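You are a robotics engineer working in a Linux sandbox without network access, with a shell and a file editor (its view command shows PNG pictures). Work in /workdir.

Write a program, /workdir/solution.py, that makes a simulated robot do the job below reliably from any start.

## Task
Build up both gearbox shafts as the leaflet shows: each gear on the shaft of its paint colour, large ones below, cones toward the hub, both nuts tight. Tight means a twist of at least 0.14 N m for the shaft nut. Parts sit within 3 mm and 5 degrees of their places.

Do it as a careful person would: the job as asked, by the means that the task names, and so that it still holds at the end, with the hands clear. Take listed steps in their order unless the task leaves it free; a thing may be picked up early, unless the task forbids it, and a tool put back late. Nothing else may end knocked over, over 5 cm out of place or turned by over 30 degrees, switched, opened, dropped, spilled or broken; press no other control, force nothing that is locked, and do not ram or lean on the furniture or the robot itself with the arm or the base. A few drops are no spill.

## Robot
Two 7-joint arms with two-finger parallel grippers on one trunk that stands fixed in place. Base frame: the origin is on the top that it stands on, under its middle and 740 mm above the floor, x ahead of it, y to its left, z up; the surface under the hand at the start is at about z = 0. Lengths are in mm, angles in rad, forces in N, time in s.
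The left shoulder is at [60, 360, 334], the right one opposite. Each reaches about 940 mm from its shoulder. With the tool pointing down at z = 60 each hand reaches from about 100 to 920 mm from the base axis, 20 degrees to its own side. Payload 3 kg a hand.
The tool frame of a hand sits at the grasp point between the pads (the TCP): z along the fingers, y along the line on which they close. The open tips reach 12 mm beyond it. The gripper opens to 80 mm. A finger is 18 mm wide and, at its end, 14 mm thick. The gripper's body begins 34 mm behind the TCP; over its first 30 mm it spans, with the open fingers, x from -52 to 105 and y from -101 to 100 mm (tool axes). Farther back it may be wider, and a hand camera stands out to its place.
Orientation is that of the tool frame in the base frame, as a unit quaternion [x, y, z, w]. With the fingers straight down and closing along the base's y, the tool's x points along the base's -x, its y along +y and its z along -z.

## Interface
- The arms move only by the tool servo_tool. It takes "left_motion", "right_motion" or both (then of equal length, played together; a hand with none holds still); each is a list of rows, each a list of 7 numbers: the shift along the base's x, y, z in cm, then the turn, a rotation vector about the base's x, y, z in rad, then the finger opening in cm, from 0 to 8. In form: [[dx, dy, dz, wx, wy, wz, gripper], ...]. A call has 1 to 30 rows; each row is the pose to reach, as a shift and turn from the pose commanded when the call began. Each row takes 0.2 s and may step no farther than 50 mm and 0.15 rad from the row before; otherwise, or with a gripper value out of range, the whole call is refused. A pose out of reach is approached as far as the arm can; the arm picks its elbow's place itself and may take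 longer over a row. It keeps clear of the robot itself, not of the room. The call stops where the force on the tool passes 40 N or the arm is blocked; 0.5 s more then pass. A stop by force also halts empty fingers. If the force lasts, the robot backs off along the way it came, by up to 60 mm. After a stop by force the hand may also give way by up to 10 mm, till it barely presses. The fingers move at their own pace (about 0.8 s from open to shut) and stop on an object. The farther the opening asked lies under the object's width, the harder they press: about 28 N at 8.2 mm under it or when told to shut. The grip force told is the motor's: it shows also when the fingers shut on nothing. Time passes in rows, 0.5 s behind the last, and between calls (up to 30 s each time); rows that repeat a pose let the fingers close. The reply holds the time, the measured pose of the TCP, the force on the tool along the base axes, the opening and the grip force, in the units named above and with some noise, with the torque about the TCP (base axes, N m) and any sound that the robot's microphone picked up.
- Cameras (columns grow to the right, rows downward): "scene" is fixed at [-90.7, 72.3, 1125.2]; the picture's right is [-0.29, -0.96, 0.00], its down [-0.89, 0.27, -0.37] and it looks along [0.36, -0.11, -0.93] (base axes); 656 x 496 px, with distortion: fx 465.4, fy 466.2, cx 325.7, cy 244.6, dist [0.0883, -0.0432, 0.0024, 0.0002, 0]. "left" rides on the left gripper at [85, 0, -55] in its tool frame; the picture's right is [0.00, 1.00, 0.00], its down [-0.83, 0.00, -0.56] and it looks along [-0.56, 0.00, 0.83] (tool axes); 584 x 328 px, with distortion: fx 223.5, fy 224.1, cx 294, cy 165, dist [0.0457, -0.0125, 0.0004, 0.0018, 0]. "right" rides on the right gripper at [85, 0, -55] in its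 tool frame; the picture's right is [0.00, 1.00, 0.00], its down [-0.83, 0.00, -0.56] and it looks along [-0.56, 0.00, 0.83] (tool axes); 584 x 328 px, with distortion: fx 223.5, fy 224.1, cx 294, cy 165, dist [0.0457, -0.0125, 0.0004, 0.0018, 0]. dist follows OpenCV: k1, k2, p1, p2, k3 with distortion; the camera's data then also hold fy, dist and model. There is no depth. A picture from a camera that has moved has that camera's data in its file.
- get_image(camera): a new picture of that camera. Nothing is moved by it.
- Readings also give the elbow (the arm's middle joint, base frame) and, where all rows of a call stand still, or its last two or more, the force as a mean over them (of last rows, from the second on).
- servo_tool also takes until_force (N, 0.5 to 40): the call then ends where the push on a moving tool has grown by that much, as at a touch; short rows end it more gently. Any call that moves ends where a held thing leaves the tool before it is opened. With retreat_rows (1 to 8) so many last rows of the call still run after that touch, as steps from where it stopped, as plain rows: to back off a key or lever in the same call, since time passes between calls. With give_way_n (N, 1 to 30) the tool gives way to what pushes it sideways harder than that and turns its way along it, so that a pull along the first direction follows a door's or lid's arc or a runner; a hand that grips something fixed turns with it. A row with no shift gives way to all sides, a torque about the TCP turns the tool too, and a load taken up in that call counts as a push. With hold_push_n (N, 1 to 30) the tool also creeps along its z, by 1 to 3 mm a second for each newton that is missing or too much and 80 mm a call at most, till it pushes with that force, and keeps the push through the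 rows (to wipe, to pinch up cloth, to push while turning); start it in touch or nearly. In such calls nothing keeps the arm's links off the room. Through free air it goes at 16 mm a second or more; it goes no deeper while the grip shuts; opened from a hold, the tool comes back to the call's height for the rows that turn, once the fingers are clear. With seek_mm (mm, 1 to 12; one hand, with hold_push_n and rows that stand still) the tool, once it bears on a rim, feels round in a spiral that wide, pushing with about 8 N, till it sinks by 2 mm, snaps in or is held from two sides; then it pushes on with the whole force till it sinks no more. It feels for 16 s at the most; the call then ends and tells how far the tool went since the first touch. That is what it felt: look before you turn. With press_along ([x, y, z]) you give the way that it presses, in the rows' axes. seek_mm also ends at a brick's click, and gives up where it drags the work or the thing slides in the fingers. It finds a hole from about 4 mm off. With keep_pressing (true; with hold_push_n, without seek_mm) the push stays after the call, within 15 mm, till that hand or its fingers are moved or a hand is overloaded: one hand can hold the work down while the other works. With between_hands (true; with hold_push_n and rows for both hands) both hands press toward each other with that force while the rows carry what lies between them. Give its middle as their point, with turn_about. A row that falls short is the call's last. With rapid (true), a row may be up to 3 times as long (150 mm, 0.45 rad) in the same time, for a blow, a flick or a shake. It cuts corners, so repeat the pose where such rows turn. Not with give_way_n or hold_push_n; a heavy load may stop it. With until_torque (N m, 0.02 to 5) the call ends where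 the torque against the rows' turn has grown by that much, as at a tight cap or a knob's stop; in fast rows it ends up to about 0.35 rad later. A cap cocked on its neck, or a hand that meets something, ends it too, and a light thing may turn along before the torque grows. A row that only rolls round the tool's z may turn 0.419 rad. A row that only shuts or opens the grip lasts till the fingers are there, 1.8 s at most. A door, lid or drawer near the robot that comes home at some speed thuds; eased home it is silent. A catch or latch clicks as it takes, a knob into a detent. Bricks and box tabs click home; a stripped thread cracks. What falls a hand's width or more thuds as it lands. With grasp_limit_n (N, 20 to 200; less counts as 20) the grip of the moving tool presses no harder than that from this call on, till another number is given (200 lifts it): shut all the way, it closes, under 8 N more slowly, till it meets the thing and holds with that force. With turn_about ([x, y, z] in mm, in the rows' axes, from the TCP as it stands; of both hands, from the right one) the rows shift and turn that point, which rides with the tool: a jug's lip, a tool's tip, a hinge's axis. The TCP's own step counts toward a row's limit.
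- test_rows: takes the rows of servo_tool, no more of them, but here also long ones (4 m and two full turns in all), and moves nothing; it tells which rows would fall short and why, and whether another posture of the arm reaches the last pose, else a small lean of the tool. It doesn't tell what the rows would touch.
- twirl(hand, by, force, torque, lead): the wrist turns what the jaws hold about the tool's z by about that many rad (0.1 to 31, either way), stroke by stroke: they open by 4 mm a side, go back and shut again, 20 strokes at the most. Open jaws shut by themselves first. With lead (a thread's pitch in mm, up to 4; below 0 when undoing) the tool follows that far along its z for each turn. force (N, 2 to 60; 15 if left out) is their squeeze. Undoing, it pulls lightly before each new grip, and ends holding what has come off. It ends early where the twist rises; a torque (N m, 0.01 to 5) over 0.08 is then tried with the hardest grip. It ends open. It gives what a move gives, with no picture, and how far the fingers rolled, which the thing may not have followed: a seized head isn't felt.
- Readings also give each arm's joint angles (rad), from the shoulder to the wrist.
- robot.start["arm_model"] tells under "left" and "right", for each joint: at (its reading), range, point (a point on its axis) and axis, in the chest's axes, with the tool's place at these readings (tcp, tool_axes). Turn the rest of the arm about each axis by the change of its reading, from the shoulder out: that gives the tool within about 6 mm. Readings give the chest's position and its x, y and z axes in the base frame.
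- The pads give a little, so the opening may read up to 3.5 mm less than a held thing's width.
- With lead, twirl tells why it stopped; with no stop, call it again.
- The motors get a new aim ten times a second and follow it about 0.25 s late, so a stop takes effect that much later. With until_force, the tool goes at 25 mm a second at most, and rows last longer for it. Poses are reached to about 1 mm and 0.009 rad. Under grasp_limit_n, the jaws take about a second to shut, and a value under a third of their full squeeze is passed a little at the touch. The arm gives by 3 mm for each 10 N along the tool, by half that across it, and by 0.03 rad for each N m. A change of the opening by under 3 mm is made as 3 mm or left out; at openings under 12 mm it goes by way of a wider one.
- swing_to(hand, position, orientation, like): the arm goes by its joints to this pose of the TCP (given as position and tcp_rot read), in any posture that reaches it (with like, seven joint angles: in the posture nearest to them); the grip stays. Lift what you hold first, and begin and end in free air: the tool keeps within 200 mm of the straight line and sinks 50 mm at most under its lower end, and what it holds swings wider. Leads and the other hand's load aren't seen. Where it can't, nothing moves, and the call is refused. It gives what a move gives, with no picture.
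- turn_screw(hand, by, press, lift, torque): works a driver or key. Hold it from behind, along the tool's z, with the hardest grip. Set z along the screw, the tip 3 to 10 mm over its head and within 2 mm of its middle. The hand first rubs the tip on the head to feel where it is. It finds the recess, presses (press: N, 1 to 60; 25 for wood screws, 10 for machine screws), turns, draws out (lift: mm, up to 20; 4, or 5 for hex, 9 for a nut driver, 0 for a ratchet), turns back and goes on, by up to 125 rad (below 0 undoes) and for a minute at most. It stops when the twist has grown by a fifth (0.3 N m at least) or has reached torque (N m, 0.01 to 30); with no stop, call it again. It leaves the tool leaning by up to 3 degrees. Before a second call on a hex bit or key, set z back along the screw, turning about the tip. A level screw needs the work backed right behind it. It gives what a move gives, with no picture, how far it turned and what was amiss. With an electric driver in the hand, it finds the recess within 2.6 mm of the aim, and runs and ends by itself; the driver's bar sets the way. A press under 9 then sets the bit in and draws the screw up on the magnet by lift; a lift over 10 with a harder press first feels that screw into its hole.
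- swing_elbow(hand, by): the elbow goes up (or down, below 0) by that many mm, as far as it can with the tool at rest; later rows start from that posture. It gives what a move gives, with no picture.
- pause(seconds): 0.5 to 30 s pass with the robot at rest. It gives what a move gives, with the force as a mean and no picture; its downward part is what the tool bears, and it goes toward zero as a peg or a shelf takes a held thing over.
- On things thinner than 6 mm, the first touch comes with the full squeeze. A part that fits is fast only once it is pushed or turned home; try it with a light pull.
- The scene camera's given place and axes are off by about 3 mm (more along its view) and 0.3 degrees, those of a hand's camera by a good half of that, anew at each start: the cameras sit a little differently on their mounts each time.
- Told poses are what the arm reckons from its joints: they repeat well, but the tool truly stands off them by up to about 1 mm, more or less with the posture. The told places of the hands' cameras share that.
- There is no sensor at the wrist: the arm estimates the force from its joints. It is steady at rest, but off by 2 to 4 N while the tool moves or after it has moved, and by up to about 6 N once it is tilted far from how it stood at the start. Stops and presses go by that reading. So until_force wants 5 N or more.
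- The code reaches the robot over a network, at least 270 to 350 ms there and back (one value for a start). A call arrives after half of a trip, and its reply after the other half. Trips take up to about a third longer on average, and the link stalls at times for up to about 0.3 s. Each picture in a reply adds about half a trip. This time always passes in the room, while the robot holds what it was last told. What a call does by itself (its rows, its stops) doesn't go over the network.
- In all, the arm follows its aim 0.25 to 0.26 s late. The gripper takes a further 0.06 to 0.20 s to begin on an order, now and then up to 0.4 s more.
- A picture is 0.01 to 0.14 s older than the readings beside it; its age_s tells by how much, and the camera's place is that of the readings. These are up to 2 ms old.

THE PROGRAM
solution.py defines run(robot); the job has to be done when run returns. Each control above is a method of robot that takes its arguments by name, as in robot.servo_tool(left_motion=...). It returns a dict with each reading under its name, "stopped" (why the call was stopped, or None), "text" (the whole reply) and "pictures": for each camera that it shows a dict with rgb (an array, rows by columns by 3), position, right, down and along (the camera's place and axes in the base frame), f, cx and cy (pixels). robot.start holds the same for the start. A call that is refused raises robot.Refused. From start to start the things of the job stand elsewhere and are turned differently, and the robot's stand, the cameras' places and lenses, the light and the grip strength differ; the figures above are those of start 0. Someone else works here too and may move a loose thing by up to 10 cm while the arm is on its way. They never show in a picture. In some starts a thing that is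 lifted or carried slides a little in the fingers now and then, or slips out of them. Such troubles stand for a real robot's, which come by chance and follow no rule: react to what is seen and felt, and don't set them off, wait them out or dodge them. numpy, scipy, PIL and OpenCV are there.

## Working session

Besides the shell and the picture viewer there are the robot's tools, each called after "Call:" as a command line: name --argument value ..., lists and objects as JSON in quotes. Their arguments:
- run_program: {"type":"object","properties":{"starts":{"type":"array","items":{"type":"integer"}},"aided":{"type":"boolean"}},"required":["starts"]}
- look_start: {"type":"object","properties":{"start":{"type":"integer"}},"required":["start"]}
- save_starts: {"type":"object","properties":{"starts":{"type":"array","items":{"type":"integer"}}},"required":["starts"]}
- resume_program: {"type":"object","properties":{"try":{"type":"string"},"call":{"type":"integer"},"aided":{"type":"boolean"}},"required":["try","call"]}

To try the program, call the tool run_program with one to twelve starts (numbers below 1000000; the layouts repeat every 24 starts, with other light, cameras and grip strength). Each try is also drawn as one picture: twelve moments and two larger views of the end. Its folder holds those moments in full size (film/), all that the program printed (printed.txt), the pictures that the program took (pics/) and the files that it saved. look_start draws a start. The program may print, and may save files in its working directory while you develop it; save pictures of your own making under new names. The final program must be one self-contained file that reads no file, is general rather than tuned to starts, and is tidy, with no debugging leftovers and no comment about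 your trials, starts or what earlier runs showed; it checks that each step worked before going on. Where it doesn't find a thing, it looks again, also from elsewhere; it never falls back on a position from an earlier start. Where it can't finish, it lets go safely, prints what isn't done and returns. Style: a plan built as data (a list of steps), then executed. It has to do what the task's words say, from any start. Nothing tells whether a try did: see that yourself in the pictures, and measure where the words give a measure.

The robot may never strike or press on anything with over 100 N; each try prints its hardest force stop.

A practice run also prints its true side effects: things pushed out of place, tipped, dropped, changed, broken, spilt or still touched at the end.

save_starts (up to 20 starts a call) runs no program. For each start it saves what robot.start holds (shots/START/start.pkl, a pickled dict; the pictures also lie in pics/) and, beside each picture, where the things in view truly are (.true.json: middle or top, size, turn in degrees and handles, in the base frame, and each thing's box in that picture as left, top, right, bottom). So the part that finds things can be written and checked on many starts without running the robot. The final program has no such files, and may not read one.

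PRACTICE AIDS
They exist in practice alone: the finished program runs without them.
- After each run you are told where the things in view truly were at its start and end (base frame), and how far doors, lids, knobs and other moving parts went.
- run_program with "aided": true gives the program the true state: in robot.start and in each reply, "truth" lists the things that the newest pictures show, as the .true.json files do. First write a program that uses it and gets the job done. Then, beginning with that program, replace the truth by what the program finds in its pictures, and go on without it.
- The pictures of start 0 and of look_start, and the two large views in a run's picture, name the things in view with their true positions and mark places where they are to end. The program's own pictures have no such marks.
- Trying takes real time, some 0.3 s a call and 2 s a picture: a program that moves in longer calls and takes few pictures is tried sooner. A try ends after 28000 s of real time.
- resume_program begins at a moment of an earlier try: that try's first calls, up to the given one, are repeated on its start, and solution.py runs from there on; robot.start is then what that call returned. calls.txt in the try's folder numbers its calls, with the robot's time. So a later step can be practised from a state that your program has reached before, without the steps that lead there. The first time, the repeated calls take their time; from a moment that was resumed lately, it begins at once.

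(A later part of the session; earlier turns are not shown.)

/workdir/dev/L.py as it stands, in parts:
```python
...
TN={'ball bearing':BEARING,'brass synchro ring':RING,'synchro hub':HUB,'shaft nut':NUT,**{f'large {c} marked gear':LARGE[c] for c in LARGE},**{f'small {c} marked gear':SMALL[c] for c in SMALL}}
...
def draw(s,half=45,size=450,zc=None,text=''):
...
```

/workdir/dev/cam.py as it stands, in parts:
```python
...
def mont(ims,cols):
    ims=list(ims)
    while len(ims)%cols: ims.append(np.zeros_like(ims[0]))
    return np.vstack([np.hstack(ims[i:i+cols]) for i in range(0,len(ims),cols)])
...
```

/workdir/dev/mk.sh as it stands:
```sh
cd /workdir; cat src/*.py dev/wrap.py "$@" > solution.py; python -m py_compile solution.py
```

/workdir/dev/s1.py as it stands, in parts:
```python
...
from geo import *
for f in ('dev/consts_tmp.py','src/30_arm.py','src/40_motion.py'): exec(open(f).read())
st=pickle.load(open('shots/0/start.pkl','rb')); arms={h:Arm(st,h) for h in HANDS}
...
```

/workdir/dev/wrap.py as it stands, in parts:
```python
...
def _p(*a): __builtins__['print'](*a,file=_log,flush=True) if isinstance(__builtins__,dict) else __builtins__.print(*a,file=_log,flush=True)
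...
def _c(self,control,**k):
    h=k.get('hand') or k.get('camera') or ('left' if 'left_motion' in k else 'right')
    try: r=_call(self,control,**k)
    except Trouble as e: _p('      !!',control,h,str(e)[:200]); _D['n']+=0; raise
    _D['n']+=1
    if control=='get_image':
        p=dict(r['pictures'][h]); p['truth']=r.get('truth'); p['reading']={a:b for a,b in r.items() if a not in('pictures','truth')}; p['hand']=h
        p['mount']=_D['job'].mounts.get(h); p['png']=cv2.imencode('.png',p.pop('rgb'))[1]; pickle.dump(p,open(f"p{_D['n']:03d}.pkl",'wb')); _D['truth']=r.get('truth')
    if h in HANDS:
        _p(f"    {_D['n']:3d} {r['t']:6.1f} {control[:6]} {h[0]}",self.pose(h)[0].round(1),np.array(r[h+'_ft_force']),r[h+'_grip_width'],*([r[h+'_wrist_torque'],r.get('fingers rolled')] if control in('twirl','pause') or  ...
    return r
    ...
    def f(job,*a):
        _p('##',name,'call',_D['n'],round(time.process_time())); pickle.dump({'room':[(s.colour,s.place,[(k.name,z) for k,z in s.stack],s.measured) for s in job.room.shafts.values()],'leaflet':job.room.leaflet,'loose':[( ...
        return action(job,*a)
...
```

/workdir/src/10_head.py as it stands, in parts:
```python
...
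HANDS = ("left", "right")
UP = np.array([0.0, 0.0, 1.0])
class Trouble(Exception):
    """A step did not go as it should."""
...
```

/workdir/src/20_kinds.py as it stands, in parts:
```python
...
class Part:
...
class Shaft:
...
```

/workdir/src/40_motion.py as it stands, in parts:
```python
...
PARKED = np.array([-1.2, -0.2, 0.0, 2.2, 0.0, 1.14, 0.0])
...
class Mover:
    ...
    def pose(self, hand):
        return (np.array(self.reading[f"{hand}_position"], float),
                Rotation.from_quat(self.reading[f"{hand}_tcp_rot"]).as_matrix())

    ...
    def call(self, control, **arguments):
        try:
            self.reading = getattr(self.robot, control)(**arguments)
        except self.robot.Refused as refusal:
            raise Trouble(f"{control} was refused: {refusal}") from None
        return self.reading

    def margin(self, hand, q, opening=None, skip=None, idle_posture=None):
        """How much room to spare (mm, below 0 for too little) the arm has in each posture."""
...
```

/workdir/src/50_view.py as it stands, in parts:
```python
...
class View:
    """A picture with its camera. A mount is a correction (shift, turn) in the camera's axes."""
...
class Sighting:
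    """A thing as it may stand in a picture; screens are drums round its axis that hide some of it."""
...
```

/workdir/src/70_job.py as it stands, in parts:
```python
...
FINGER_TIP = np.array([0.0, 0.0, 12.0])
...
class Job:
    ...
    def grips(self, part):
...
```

```bash
cd /workdir; cat > dev/w1.py <<'E'
from L import *
st=pickle.load(open('shots/0/start.pkl','rb'))
job=Job(NS(start=st)); job.room.shafts={'yellow':Shaft('yellow',np.array([360.,80,0])),'blue':Shaft('blue',np.array([360.,-60,0]))}
job.room.leaflet=np.array([590.,-20,0])
for t in json.load(open('dev/layouts.json'))['0']:
    if t['name'] in TN: job.room.loose.append(Part(TN[t['name']],np.array([*t['centre'][:2],0.])))
for p in job.room.loose:
    t=time.time(); W=job.grips(p); print(p.kind.name,p.place,len(W),round(time.time()-t,2))
    for h in HANDS:
        w=max([w for w in W if w.hand==h],key=lambda w:w.merit,default=None)
        if w: print('    ',w.hand,round(w.merit),w.start,job.mover.margin(h,w.start[None],60,p,PARKED))
E
python dev/w1.py
```

```text
bearing [132.  10.   0.] 41 0.14
     left 21 [ 0.94  0.14  0.48  2.81  1.03  0.15 -2.22] [44.25]
     right 9 [ 1.32  0.28  0.01  2.47  0.15  0.75 -2.99] [34.75]
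large yellow gear [381. 264.   0.] 458 0.37
     left 30 [0.29 0.11 0.   2.71 0.01 0.56 0.01] [56.23]
     right 35 [ 1.1   0.79 -0.    1.56 -0.    0.78 -0.74] [56.52]
synchro ring [268. 225.   0.] 295 0.33
     left 25 [ 0.55  0.22  0.25  2.71  2.58 -0.23 -1.01] [47.71]
     right 30 [ 1.23  0.62 -0.    1.94 -0.    0.58  0.44] [47.28]
synchro hub [594. 287.   0.] 67 0.1
     left 36 [ 0.14  0.43 -0.    2.26  0.    0.44 -0.91] [47.38]
     right 7 [ 1.02  1.24 -0.12  0.81 -0.25  0.95  1.11] [54.]
synchro ring [524.  33.   0.] 63 0.13
     left 31 [ 0.61  0.51 -0.    2.15  0.    0.48  0.88] [62.69]
     right 31 [ 0.7   0.59 -0.    1.99 -0.    0.56  0.44] [62.35]
small yellow gear [ 239. -451.    0.] 129 0.25
     left 6 [ 1.2   1.22  0.13  0.84  0.27  0.97 -1.25] [31.37]
     right 27 [-0.62  0.08 -0.15  2.87 -2.62 -0.19 -0.76] [42.36]
bearing [ 553. -340.    0.] 96 0.09
     left 6 [ 0.94  1.15  0.02  1.04  0.03  0.62 -0.13] [21.4]
     right 37 [ 0.04  0.36 -0.    2.41 -0.    0.36 -0.74] [79.2]
large blue gear [ 404. -253.    0.] 177 0.13
     left 35 [ 1.06  0.8  -0.    1.56  0.    0.79 -1.04] [79.82]
     right 34 [ 0.3   0.09 -0.    2.85 -0.    0.18 -0.74] [47.09]
synchro ring [259.  -3.   0.] 59 0.13
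     left 36 [ 1.07  0.23 -0.    2.67  0.    0.22  1.07] [46.99]
     right 36 [ 1.06  0.22 -0.    2.69 -0.    0.22  1.06] [47.37]
synchro hub [ 296. -249.    0.] 378 0.32
     left 35 [ 1.2   0.68 -0.    1.8   0.    0.66 -1.16] [63.67]
     right 29 [ 0.32  0.23  0.34  2.66  2.6  -0.28 -1.18] [64.8]
synchro ring [ 142. -260.    0.] 30 0.23
     left 12 [ 1.31  0.58  0.12  2.07  0.21  0.34 -0.89] [13.79]
     right 8 [ 0.95  0.22 -0.38  2.87 -2.69 -0.29 -0.66] [31.13]
small blue gear [155. 248.   0.] 27 0.22
     left 19 [ 1.13  0.22 -0.52  2.81 -2.71 -0.38 -0.62] [37.46]
     right 25 [ 1.28  0.53  0.12  2.11  0.23  0.34 -0.93] [26.9]
shaft nut [509. -39.   0.] 108 0.13
     left 34 [ 0.73  0.57 -0.    2.02  0.    0.55  1.25] [34.09]
     right 32 [ 0.62  0.47 -0.    2.21 -0.    0.46  0.1 ] [34.12]
shaft nut [208. -89.   0.] 422 0.35
     left 37 [ 1.25  0.32 -0.    2.48  0.    0.32 -0.84] [41.9]
     right 26 [ 0.81  0.35  0.44  2.5   2.56 -0.36 -0.84] [37.6]
```

Call:
run_program --starts '[0,73]' --aided true

```text
start 0: the program ran to its end; ended at 4 s after 2 calls; force stops 0; side effects: none; picture: runs/026_start0/film.png
truly, at the start (base frame, mm): ball bearing middle [132.0, 10.0, 7.0], turned 157.0 degrees; large yellow marked gear middle [381.0, 264.0, 14.0], turned 29.0 degrees; brass synchro ring middle [268.0, 225.0, 4.0], turned 156.0 degrees; synchro hub middle [594.0, 287.0, 11.0], turned -64.0 degrees; brass synchro ring middle [524.0, 33.0, 4.0], turned 161.0 degrees; small yellow marked gear middle [239.0, -451.0, 14.0], turned -46.0 degrees; ball bearing middle [553.0, -340.0, 7.0], turned -122.0 degrees; large blue marked gear middle [404.0, -253.0, 14.0], turned 43.0 degrees; brass synchro ring middle [259.0, -3.0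, 4.0], turned -120.0 degrees; synchro hub middle [296.0, -249.0, 11.0], turned 114.0 degrees; brass synchro ring middle [142.0, -260.0, 4.0], turned -113.0 degrees; small blue marked gear middle [155.0, 248.0, 14.0], turned -137.0 degrees; shaft nut middle [509.0, -39.0, 7.0], turned -142.0 degrees; shaft nut middle [208.0, -89.0, 7.0], turned -22.0 degrees; leaflet middle [677.0, -20.0, 133.0], turned -88.0 degrees
truly, at the end (base frame, mm): ball bearing middle [132.0, 10.0, 7.0], turned 157.0 degrees; large yellow marked gear middle [381.0, 264.0, 14.0], turned 29.0 degrees; brass synchro ring middle [268.0, 225.0, 4.0], turned 156.0 degrees; synchro hub middle [594.0, 287.0, 11.0], turned -64.0 degrees; brass synchro ring middle [524.0, 33.0, 4.0], turned 161.0 degrees; small yellow marked gear middle [239.0, -451.0, 14.0], turned -46.0 degrees; ball bearing middle [553.0, -340.0, 7.0], turned -122.0 degrees; large blue marked gear middle [404.0, -253.0, 14.0], turned 43.0 degrees; brass synchro ring middle [259.0, -3.0, 4.0], turned -120.0 degrees; synchro hub middle [296.0, -249.0, 11.0], turned 114.0 degrees; brass synchro ring middle [142.0, -260.0, 4.0], turned -113.0 degrees; small blue marked gear middle [155.0, 248.0, 14.0], turned -137.0 degrees; shaft nut middle [509.0, -39.0, 7.0], turned -142.0 degrees; shaft nut middle [208.0, -89.0, 7.0], turned -22.0 degrees; leaflet middle [677.0, -20.0, 133.0], turned -88.0 degrees
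ontrol[:6]} {h[0]}",self.pose(h)[0].round(1),np.array(r[h+'_ft_force']),r[h+'_grip_width'],*([r[h+'_wrist_torque'],r.get('fingers rolled')] if control in('twirl','pause') or 'until_torque' in k else []),(r['stopped'] or '')[:110],r.get('sound') or '')
                           ~^^^^^
KeyError: 't'

start 73: the program ran to its end; ended at 3 s after 2 calls; force stops 0; side effects: none; picture: runs/026_start73/film.png
truly, at the start (base frame, mm): ball bearing middle [258.0, 352.0, 7.0], turned 162.0 degrees; large yellow marked gear middle [343.0, 127.0, 14.0], turned -5.0 degrees; brass synchro ring middle [587.0, 218.0, 4.0], turned 27.0 degrees; synchro hub middle [300.0, 271.0, 11.0], turned 98.0 degrees; brass synchro ring middle [493.0, 280.0, 4.0], turned -13.0 degrees; small yellow marked gear middle [315.0, -473.0, 14.0], turned -63.0 degrees; ball bearing middle [460.0, -79.0, 7.0], turned 88.0 degrees; large blue marked gear middle [213.0, -197.0, 14.0], turned -59.0 degrees; brass synchro ring middle [437.0, -300.0, 4.0], turned -178.0 degrees; synchro hub middle [235.0, -328.0, 11.0], turned 55.0 degrees; brass synchro ring middle [546.0, -415.0, 4.0], turned 92.0 degrees; small blue marked gear middle [163.0, 31.0, 14.0], turned -17.0 degrees; shaft nut middle [333.0, -369.0, 7.0], turned -32.0 degrees; leaflet middle [642.0, -98.0, 133.0], turned -87.0 degrees
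truly, at the end (base frame, mm): ball bearing middle [258.0, 352.0, 7.0], turned 162.0 degrees; large yellow marked gear middle [343.0, 127.0, 14.0], turned -5.0 degrees; brass synchro ring middle [587.0, 218.0, 4.0], turned 27.0 degrees; synchro hub middle [300.0, 271.0, 11.0], turned 98.0 degrees; brass synchro ring middle [493.0, 280.0, 4.0], turned -13.0 degrees; small yellow marked gear middle [315.0, -473.0, 14.0], turned -63.0 degrees; ball bearing middle [460.0, -79.0, 7.0], turned 88.0 degrees; large blue marked gear middle [213.0, -197.0, 14.0], turned -59.0 degrees; brass synchro ring middle [437.0, -300.0, 4.0], turned -178.0 degrees; synchro hub middle [235.0, -328.0, 11.0], turned 55.0 degrees; brass synchro ring middle [546.0, -415.0, 4.0], turned 92.0 degrees; small blue marked gear middle [163.0, 31.0, 14.0], turned -17.0 degrees; shaft nut middle [333.0, -369.0, 7.0], turned -32.0 degrees; leaflet middle [642.0, -98.0, 133.0], turned -87.0 degrees; camshaft middle [420.0, 849.0, 36.0], turned -90.0 degrees; camshaft bearing cap middle [280.0, 875.0, 9.0], turned -90.0 degrees
ontrol[:6]} {h[0]}",self.pose(h)[0].round(1),np.array(r[h+'_ft_force']),r[h+'_grip_width'],*([r[h+'_wrist_torque'],r.get('fingers rolled')] if control in('twirl','pause') or 'until_torque' in k else []),(r['stopped'] or '')[:110],r.get('sound') or '')
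                           ~^^^^^
KeyError: 't'
```

```bash
cd /workdir; python - <<'E'
s=open('src/40_motion.py').read()
s=s.replace('''            self.reading = getattr(self.robot, control)(**arguments)
        except self.robot.Refused as refusal:
            raise Trouble(f"{control} was refused: {refusal}") from None
        return self.reading
''','''            reply = getattr(self.robot, control)(**arguments)
        except self.robot.Refused as refusal:
            raise Trouble(f"{control} was refused: {refusal}") from None
        self.reading = {**self.reading, **reply}
        return reply
''')
open('src/40_motion.py','w').write(s)
s=open('dev/wrap.py').read()
s=s.replace("p['reading']={a:b for a,b in r.items()","p['reading']={a:b for a,b in self.reading.items()").replace("    if h in HANDS:\n","    if control=='get_image': _p(f\"    {_D['n']:3d} pic\",(p['position']-self.pose(h)[0])@self.pose(h)[1])\n    elif h in HANDS:\n")
open('dev/wrap.py','w').write(s)
E
sh dev/mk.sh
```

```text
(no output)
```

Call:
run_program --starts '[73]' --aided true

```text
start 73: the program ran to its end; ended at 477 s after 264 calls; force stops 0; side effects: gs ring high0 is still touched; picture: runs/027_start73/film.png
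truly, at the start (base frame, mm): ball bearing middle [258.0, 352.0, 7.0], turned 162.0 degrees; large yellow marked gear middle [343.0, 127.0, 14.0], turned -5.0 degrees; brass synchro ring middle [587.0, 218.0, 4.0], turned 27.0 degrees; synchro hub middle [300.0, 271.0, 11.0], turned 98.0 degrees; brass synchro ring middle [493.0, 280.0, 4.0], turned -13.0 degrees; small yellow marked gear middle [315.0, -473.0, 14.0], turned -63.0 degrees; ball bearing middle [460.0, -79.0, 7.0], turned 88.0 degrees; large blue marked gear middle [213.0, -197.0, 14.0], turned -59.0 degrees; brass synchro ring middle [437.0, -300.0, 4.0], turned -178.0 degrees; synchro hub middle [235.0, -328.0, 11.0], turned 55.0 degrees; brass synchro ring middle [546.0, -415.0, 4.0], turned 92.0 degrees; small blue marked gear middle [163.0, 31.0, 14.0], turned -17.0 degrees; shaft nut middle [333.0, -369.0, 7.0], turned -32.0 degrees; leaflet middle [642.0, -98.0, 133.0], turned -87.0 degrees
truly, at the end (base frame, mm): large yellow marked gear middle [360.0, -20.0, 68.0], turned -87.0 degrees; brass synchro ring middle [587.0, 218.0, 4.0], turned 27.0 degrees; synchro hub middle [360.0, -20.0, 88.0], turned -123.0 degrees; brass synchro ring middle [360.0, -19.0, 162.0], turned -4.0 degrees; small yellow marked gear middle [315.0, -473.0, 14.0], turned -63.0 degrees; large blue marked gear middle [360.0, -160.0, 68.0], turned 1.0 degrees; synchro hub middle [360.0, -160.0, 88.0], turned -64.0 degrees; shaft nut middle [333.0, -369.0, 7.0], turned -32.0 degrees; leaflet middle [642.0, -98.0, 133.0], turned -87.0 degrees
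solution.py:1253: RuntimeWarning: invalid value encountered in arccos
  w=_bg(self,ways,opening); _p('   way',len(ways),w.hand,round(w.merit),'yaw',round(np.degrees(np.arctan2(-w.axes[0,1],w.axes[1,1]))),'tilt',round(np.degrees(np.arccos(-w.axes[2,2]))),w.start,self.posture(w.hand)-w.start if abs(self.posture(w.hand)-w.start).max()>0.1 else ''); return w
if abs(self.posture(w.hand)-w.start).max()>0.1 else ''); return w
                                                                                                                                               ~~~~~^^^^^^^^^^^^^^^^^^^^^^^^^^^^^^^^^^^^^
ValueError: cannot convert float NaN to integer
```

```bash
cd /workdir; wc -l solution.py; grep -E "^##|fit |loc |cal |found|TROUB|way|!!" runs/027_start73/log.txt | cut -c1-230; grep pic runs/027_start73/log.txt | awk '{print $3,$4,$5,$6}' | tr '\n' ' ' | cut -c1-900
```

```text
1270 solution.py
## survey the bench call 0 0
   found 14 [('chro ring', 548, -416, 0.9), ('chro ring', 492, 280, 0.89), ('chro ring', 586, 218, 0.88), ('shaft nut', 100, 196, 0.88), ('chro ring', 440, -300, 0.88), ('llow gear', 316, -474, 0.87), ('blue gear', 214, -198, 0.87
## measure the shafts with the left hand call 24 18
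   cal 10 [ 0.12  0.78 -1.07] [-3.42  0.77  0.12] [360.17 -19.66  -0.09] [ 360.3  -159.84   -0.09] 0.86
## measure the shafts with the right hand call 45 19
   cal 10 [ 0.69 -0.15  1.34] [0.84 2.93 1.85] [360.15 -20.07   0.1 ] [ 360.17 -160.22    0.1 ] 0.82
## fit a bearing on the yellow shaft call 68 20
   way 42 right 27 yaw 15 tilt 15 [0.56 0.44 0.02 2.2  0.11 0.74 0.23] 
   found 1 [('bearing', 460, -80, 0.69)]
   loc bearing 0.84 [459.45 -79.66   0.  ] [('l bearing', [460.0, -79.0, 7.0], 0, [0.0, 14.0])]
   way 13 right 41 yaw 49 tilt 15 [ 0.85  0.1   0.    2.34 -0.    0.97 -0.  ] 
   fit bearing [-0.88  0.21 -1.43  0.   -0.02] 0.7 [359.31 -19.79 157.49] [('l bearing', [359.0, -20.0, 165.0], 0, [158.0, 172.0])]
   way 70 right 38 yaw 45 tilt 60 [0.83 0.61 0.   1.67 0.04 1.9  0.03] 
   fit bearing [-0.58 -0.46 41.19 -0.   -0.01] 0.78 [359.57 -20.53  41.29] [('l bearing', [360.0, -20.0, 47.0], 0, [40.0, 54.0])]
## fit a bearing on the blue shaft call 91 21
   way 109 left 23 yaw 165 tilt 0 [-0.21  0.11 -0.06  2.88 -2.59 -0.14 -1.07] 
   found 2 [('bearing', 260, 352, 0.82), ('nchro hub', 302, 270, 0.71)]
   loc bearing 0.89 [259.06 351.84   0.  ] [('l bearing', [258.0, 352.0, 7.0], 0, [0.0, 14.0])]
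   loc synchro hub 0.62 [301.03 270.71   0.  ] [('nchro hub', [300.0, 271.0, 11.0], 0, [0.0, 22.0])]
   way 13 left 41 yaw -60 tilt 0 [ 1.05  0.36 -0.    2.02 -0.    0.76  0.  ] 
   fit bearing [ 0.  0.  0. -0.  0.] 0.76 [ 360.28 -160.1   157.9 ] [('l bearing', [360.0, -161.0, 165.0], 0, [158.0, 172.0])]
   way 39 left 33 yaw 180 tilt 60 [ 1.34  0.37 -0.08  2.15 -1.49  0.96 -0.7 ] 
   fit bearing [-0.26  0.16 43.54  0.   -0.01] 0.76 [ 360.03 -159.68   43.45] [('l bearing', [360.0, -160.0, 47.0], 0, [40.0, 54.0])]
## fit a large yellow gear on the yellow shaft call 120 23
   way 177 right 36 yaw 135 tilt 0 [ 1.04  0.46  0.    2.18 -0.    0.49 -1.31] 
   found 1 [('llow gear', 344, 126, 0.84)]
   loc large yellow gear 0.77 [343.88 126.97   0.  ] [('rked gear', [343.0, 127.0, 14.0], 0, [0.0, 27.0])]
   way 13 right 41 yaw 49 tilt 0 [ 0.85 -0.03 -0.    2.54 -0.    0.64  0.  ] 
   fit large yellow gear [ 2.03  0.07 -2.3   0.   -0.06] 0.53 [362.07 -17.58 155.84] [('rked gear', [360.0, -20.0, 172.0], 0, [158.0, 186.0]), ('l bearing', [360.0, -20.0, 47.0], 0, [40.0, 54.0])]
   fit large yellow gear [-0.31 -0.33 53.63  0.02 -0.02] 0.97 [359.85 -20.4   53.72] [('rked gear', [360.0, -20.0, 68.0], 0, [54.0, 81.0]), ('l bearing', [360.0, -20.0, 47.0], 0, [40.0, 54.0])]
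## fit a large blue gear on the blue shaft call 137 25
   way 274 left 36 yaw -120 tilt 0 [ 1.3   0.5  -0.    2.11  0.    0.52 -0.79] 
   found 1 [('blue gear', 214, -196, 0.79)]
   loc large blue gear 0.61 [ 214.18 -195.26    0.  ] [('rked gear', [213.0, -197.0, 14.0], 0, [0.0, 27.0])]
   way 13 left 41 yaw -60 tilt 0 [ 1.05  0.34  0.    2.02  0.    0.79 -0.  ] 
   fit large blue gear [ 1.75  0.16 -2.08  0.   -0.05] 0.58 [ 361.97 -162.03  156.15] [('rked gear', [361.0, -161.0, 171.0], 0, [158.0, 185.0]), ('l bearing', [360.0, -160.0, 47.0], 0, [40.0, 54.0])]
   fit large blue gear [-0.23  0.07 54.32 -0.04 -0.03] 0.85 [ 360.07 -159.77   54.23] [('rked gear', [360.0, -160.0, 68.0], 0, [54.0, 82.0]), ('l bearing', [360.0, -160.0, 47.0], 0, [40.0, 54.0])]
## fit a synchro ring on the yellow shaft call 154 27
   way 146 right 37 yaw 60 tilt 0 [ 0.16  0.18 -0.    2.77 -0.    0.18 -0.89] 
   found 2 [('chro ring', 438, -300, 0.88), ('shaft nut', 540, -402, 0.63)]
   loc synchro ring 0.59 [ 437.4 -300.7    0. ] [('chro ring', [437.0, -300.0, 4.0], 0, [0.0, 8.0])]
   way 13 right 41 yaw 49 tilt 0 [ 0.85 -0.    0.    2.55 -0.    0.59  0.  ] [-0.12 -0.    0.12  0.    0.   -0.    0.  ]
   fit synchro ring [ 2.27 -0.77 -1.74 -0.   -0.02] 0.71 [361.82 -18.51 156.07] [('chro ring', [360.0, -20.0, 162.0], 0, [158.0, 166.0]), ('rked gear', [360.0, -20.0, 68.0], 0, [54.0, 81.0])]
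   fit synchro ring [-0.5  -0.27 73.55  0.03  0.01] 0.75 [359.66 -20.34  73.65] [('chro ring', [360.0, -20.0, 77.0], 0, [73.0, 81.0]), ('rked gear', [360.0, -20.0, 68.0], 0, [54.0, 81.0])]
## fit a synchro ring on the blue shaft call 169 28
   way 82 right 37 yaw 45 tilt 0 [-0.11  0.36  0.    2.42 -0.    0.35 -0.9 ] 
   found 1 [('chro ring', 546, -416, 0.89)]
   loc synchro ring 0.68 [ 546.56 -416.01    0.  ] [('chro ring', [546.0, -415.0, 4.0], 0, [0.0, 8.0])]
   way 13 right 37 yaw 34 tilt 0 [ 0.59 -0.26 -0.    2.84 -0.    0.56  0.  ] 
   fit synchro ring [ 2.41  0.04 -1.1   0.   -0.03] 0.69 [ 362.49 -159.18  156.49] [('chro ring', [361.0, -160.0, 162.0], 0, [158.0, 166.0]), ('rked gear', [360.0, -160.0, 68.0], 0, [54.0, 82.0])]
   fit synchro ring [-0.94 -0.16 74.03  0.01 -0.  ] 0.75 [ 359.23 -160.37   74.13] [('chro ring', [360.0, -160.0, 77.0], 0, [73.0, 81.0]), ('rked gear', [360.0, -160.0, 68.0], 0, [54.0, 82.0])]
## fit a synchro hub on the yellow shaft call 183 29
   way 362 right 30 yaw -90 tilt 0 [ 0.95  0.76  0.29  1.69 -0.3   0.73 -3.33] 
   found 1 [('nchro hub', 300, 272, 0.83)]
   loc synchro hub 0.77 [300.51 271.45   0.  ] [('nchro hub', [300.0, 271.0, 11.0], 0, [0.0, 22.0])]
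   way 13 right 41 yaw 49 tilt 0 [ 0.85 -0.02  0.    2.54  0.    0.61 -0.  ] 
   fit synchro hub [ 0.73  0.17 -1.   -0.   -0.04] 0.55 [361.28 -19.39 156.91] [('nchro hub', [361.0, -20.0, 169.0], 0, [158.0, 180.0]), ('chro ring', [360.0, -20.0, 77.0], 0, [73.0, 81.0])]
   fit synchro hub [-0.28 -0.57 77.   -0.01  0.01] 0.91 [359.88 -20.65  77.1 ] [('nchro hub', [360.0, -20.0, 88.0], 0, [77.0, 99.0]), ('chro ring', [360.0, -20.0, 77.0], 0, [73.0, 81.0])]
## fit a synchro hub on the blue shaft call 199 31
   TROUBLE swing_to was refused: it found no way there; nothing moved
      !! swing_to left swing_to was refused: it found no way there; nothing moved
   TROUBLE swing_to was refused: it found no way there; nothing moved
      !! swing_to left swing_to was refused: it found no way there; nothing moved
   TROUBLE swing_to was refused: it found no way there; nothing moved
      !! swing_to left swing_to was refused: it found no way there; nothing moved
   TROUBLE swing_to was refused: it found no way there; nothing moved
      !! swing_to left swing_to was refused: it found no way there; nothing moved
   TROUBLE swing_to was refused: it found no way there; nothing moved
      !! swing_to left swing_to was refused: it found no way there; nothing moved
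   TROUBLE swing_to was refused: it found no way there; nothing moved
      !! swing_to left swing_to was refused: it found no way there; nothing moved
   TROUBLE swing_to was refused: it found no way there; nothing moved
      !! swing_to left swing_to was refused: it found no way there; nothing moved
   TROUBLE swing_to was refused: it found no way there; nothing moved
      !! swing_to left swing_to was refused: it found no way there; nothing moved
   TROUBLE swing_to was refused: it found no way there; nothing moved
      !! swing_to left swing_to was refused: it found no way there; nothing moved
   TROUBLE swing_to was refused: it found no way there; nothing moved
      !! swing_to left swing_to was refused: it found no way there; nothing moved
   TROUBLE swing_to was refused: it found no way there; nothing moved
      !! swing_to left swing_to was refused: it found no way there; nothing moved
   TROUBLE swing_to was refused: it found no way there; nothing moved
      !! swing_to left swing_to was refused: it found no way there; nothing moved
   TROUBLE swing_to was refused: it found no way there; nothing moved
      !! swing_to left swing_to was refused: it found no way there; nothing moved
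   TROUBLE swing_to was refused: it found no way there; nothing moved
      !! swing_to left swing_to was refused: it found no way there; nothing moved
   TROUBLE swing_to was refused: it found no way there; nothing moved
      !! swing_to left swing_to was refused: it found no way there; nothing moved
   TROUBLE swing_to was refused: it found no way there; nothing moved
      !! swing_to left swing_to was refused: it found no way there; nothing moved
   TROUBLE swing_to was refused: it found no way there; nothing moved
      !! swing_to left swing_to was refused: it found no way there; nothing moved
   TROUBLE swing_to was refused: it found no way there; nothing moved
      !! swing_to left swing_to was refused: it found no way there; nothing moved
   TROUBLE swing_to was refused: it found no way there; nothing moved
      !! swing_to left swing_to was refused: it found no way there; nothing moved
   TROUBLE swing_to was refused: it found no way there; nothing moved
      !! swing_to left swing_to was refused: it found no way there; nothing moved
   TROUBLE swing_to was refused: it found no way there; nothing moved
      !! swing_to left swing_to was refused: it found no way there; nothing moved
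   TROUBLE swing_to was refused: it found no way there; nothing moved
      !! swing_to left swing_to was refused: it found no way there; nothing moved
   TROUBLE swing_to was refused: it found no way there; nothing moved
      !! swing_to left swing_to was refused: it found no way there; nothing moved
   way 87 right 18 yaw -150 tilt 12 [ 0.06  0.27  0.41  2.73  2.65 -0.4   0.43] 
   found 2 [('nchro hub', 236, -328, 0.82), ('shaft nut', 334, -368, 0.74)]
   loc synchro hub 0.81 [ 235.27 -328.37    0.  ] [('nchro hub', [235.0, -328.0, 11.0], 0, [0.0, 22.0])]
   loc shaft nut 0.65 [ 333.25 -368.56    0.  ] [('shaft nut', [333.0, -369.0, 7.0], 0, [0.0, 13.0])]
   TROUBLE swing_to was refused: it found no way there; nothing moved
      !! swing_to right swing_to was refused: it found no way there; nothing moved
   TROUBLE swing_to was refused: it found no way there; nothing moved
      !! swing_to right swing_to was refused: it found no way there; nothing moved
   TROUBLE swing_to was refused: it found no way there; nothing moved
      !! swing_to right swing_to was refused: it found no way there; nothing moved
   way 13 right 26 yaw 91 tilt 12 [ 0.53 -0.32  0.03  2.9   0.42  0.48 -1.39] 
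   fit synchro hub [ 0.56 -0.19 -0.7  -0.   -0.02] 0.56 [ 360.04 -159.86  157.12] [('nchro hub', [360.0, -160.0, 168.0], 0, [157.0, 180.0]), ('chro ring', [360.0, -160.0, 77.0], 0, [73.0, 81.0])]
   fit synchro hub [-0.2  -0.98 76.98 -0.02 -0.  ] 0.89 [ 359.97 -161.19   77.08] [('nchro hub', [360.0, -160.0, 88.0], 0, [77.0, 100.0]), ('chro ring', [360.0, -160.0, 77.0], 0, [73.0, 81.0])]
## fit a synchro ring on the yellow shaft call 228 36
   way 163 left 38 yaw -60 tilt 0 [ 0.18  0.27  0.    2.59  0.    0.26 -0.86] 
   found 2 [('chro ring', 492, 282, 0.86), ('shaft nut', 568, 218, 0.65)]
   loc synchro ring 0.77 [492.94 280.66   0.  ] [('chro ring', [493.0, 280.0, 4.0], 0, [0.0, 8.0])]
    way = mover.begin(mover.ways(hand, poses, None, shaft))
    w=_bg(self,ways,opening); _p('   way',len(ways),w.hand,round(w.merit),'yaw',round(np.degrees(np.arctan2(-w.axes[0,1],w.axes[1,1]))),'tilt',round(np.degrees(np.arccos(-w.axes[2,2]))),w.start,self.posture(w.hand)-w.start if abs(
[ 85.79 -0.37 -54.01] [ 84.92 1.17 -55.52] [ 85.87 -0.08 -53.32] [ 85.52 0.13 -53.88] [ 86.03 0.09 -53.49] [ 85.89 0.11 -53.39] [ 85.05 0.67 -55.44] [ 85.42 0.72 -55.08] [ 86.14 -0.13 -55.04] [ 85.35 0.78 -55.48] [ 85.66 0.35 -53.88] [ 86.14 0.36 -53.85] [ 85.86 -0.39 -53.74] [ 85.87 -0.19 -53.67] [ 85.73 0.05 -53.65] [ 85.72 0.22 -53.62] [ 85.9 -0.09 -53.55] [ 85.47 0.2 -53.74] [ 85.66 0.13 -53.44] [ 86.05 0.04 -53.46] [ 84.92 0.85 -55.69] [ 85.31 0.67 -55.31] [ 85.41 0.92 -55.19] [ 85.32 0.71 -55.26] [ 85.48 0.59 -55.31] [ 85.54 1.83 -55.48] [ 85.21 0.88 -55.66] [ 85.21 0.75 -55.22] [ 85.17 0.85 -55.44] [ 85.26 0.66 -55.39] [ 85.13 0.78 -55.74] [ 85.81 1. -54.04] [ 85.13 0.97 -55.3 [ 86.25 0.06 -53.63] [ 86.02 0.35 -53.63] [ 85.7 0.5 -53.95] [ 85.68 0.51 -55.64] [ 85.17 0.6 -55.42] [ 85.15 0.68 -55.07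] [ 86.21 0.1 -53.78] [ 85.79 0.42 -53.3 [ 85.36 0.01 -53.67] [ 85.28 0.89 -55.07] [ 8
```

```bash
cd /workdir; sed -n '/## fit a bearing on the yellow/,/## fit a bearing on the blue/p' runs/027_start73/log.txt | grep -vE "fit |loc |found|pic" | cut -c1-170
```

```text
     69  143.8 servo_ r [360.8 -19.5 229.9] [0.8 0.  0.1] 65.0  
     70  146.4 swing_ r [473.7 -75.8  66.5] [ 0.8 -0.8  2.2] 65.0  
   way 42 right 27 yaw 15 tilt 15 [0.56 0.44 0.02 2.2  0.11 0.74 0.23] 
     72  149.9 servo_ r [461.9 -78.8  18.7] [-0.5  0.5  3.8] 65.0  
     73  151.8 servo_ r [461.9 -78.9  18.7] [-0.5  0.5  3.7] 49.2  
     74  152.9 servo_ r [472.8 -75.7  66.7] [ 0.7  0.8 -1.3] 49.2  
     75  154.4 swing_ r [472.5 -75.5 167.2] [-0.4  2.4  1. ] 49.2  
     76  155.9 swing_ r [361.7 -17.5 177.6] [0.7 0.3 0.6] 49.2  
   way 13 right 41 yaw 49 tilt 15 [ 0.85  0.1   0.    2.34 -0.    0.97 -0.  ] 
     78  157.4 servo_ r [362.1 -17.6 163.2] [-0.8 -0.8  1.9] 49.2  
     79  159.0 servo_ r [362.3 -17.9 141.9] [-0.3  0.3  1.5] 49.2  
     80  160.2 servo_ r [362.4 -17.9 142.1] [-0.5  0.3  2.9] 65.2  
     81  161.3 servo_ r [362.3 -18.1 167.9] [0.4 0.8 0. ] 65.2  
     82  162.8 servo_ r [362.5 -18.1 168. ] [0.7 1.  0.1] 30.2  
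     83  165.1 swing_ r [363.9 -15.9 176.9] [-1.1 -1.   1.3] 30.2  
   way 70 right 38 yaw 45 tilt 60 [0.83 0.61 0.   1.67 0.04 1.9  0.03] 
     84  166.0 servo_ r [364. -16. 177.] [-0.9 -1.1  1.7] 30.2  
     85  171.0 servo_ r [365.2 -14.5  76.5] [ 0.4  0.2 12.9] 30.2  
     86  173.0 servo_ r [364.7 -15.5  68.8] [ 0.  -2.2 14.8] 30.2  
     87  174.6 servo_ r [364.6 -14.8  67.5] [-0.5 -2.1 18.7] 30.2  
     88  175.9 servo_ r [366.  -14.2  67.7] [-0.1 -1.  25.3] 30.2  
     89  177.3 servo_ r [366.1 -13.6  67.6] [-0.6 -1.8 30.7] 30.2  
     90  179.2 servo_ r [363.7 -16.2 177.5] [ 1.1 -1.4  1.1] 30.2  
```

```bash
cd /workdir; cat >> dev/L.py <<'E'
def PV(run,n):
    p=pickle.load(open(f'{run}/p{n:03d}.pkl','rb')); p['rgb']=cv2.imdecode(p['png'],-1); r=p['reading']; h=p['hand']
    tool=(np.array(r[h+'_position']),Rotation.from_quat(r[h+'_tcp_rot']).as_matrix(),r[h+'_grip_width'])
    v=View(p,p['mount'],tool); v.tool=tool; v.hand=h; return v
def pics(run): return sorted(int(f[-7:-4]) for f in glob.glob(f'{run}/p[0-9][0-9][0-9].pkl'))
def held(v):
    p,R,w=v.tool
    if w>79: return None
    for t in v.picture['truth'] or []:
        if t['name'] in TN and np.linalg.norm(p-t['centre'])<25 and abs(TN[t['name']].grip_width-w)<4: return t
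E
cat > dev/h1.py <<'E'
from L import *
run=sys.argv[1]; ims=[]
for h in HANDS:
    A=[]
    for n in pics(run):
        v=PV(run,n)
        if v.hand==h: p,R,w=v.tool; A.append(np.hstack([(v.picture['position']-p)@R,(Rotation.from_matrix(R.T@v.told)*Rotation.from_matrix(np.array([[0,1,0],[-.83,0,-.56],[-.56,0,.83]]).T).inv()).as_rotvec()*1000]))
    print(h,np.mean(A,0),np.std(A,0))
print(v.picture['reading'][v.hand+'_tcp_rot'],v.picture['position'],v.picture['right'])
for n in pics(run):
    v=PV(run,n); t=held(v)
    if t:
        k=TN[t['name']]; p,R,w=v.tool; foot=p+R@FINGER_TIP-(k.tip_height+9*np.hypot(*R[:2,2]))*UP
        ims.append(draw(Sighting(v,k,foot),k.radius+6,450,text=f'{n} {foot.round(1)} {t["centre"]}'))
cv2.imwrite('dev/a.png',mont(ims,4))
E
python dev/h1.py runs/027_start73
```

```text
left [ 85.83   0.09 -53.66   0.13  -3.93  -0.58] [0.22 0.22 0.2  1.27 1.23 1.08]
right [ 85.31   0.73 -55.34   0.41  -3.63   0.33] [0.27 0.33 0.31 0.97 1.03 1.9 ]
[0.499, 0.866, 0.001, 0.004] [448.3 354.5 116.2] [0.87 0.5  0.01]
```

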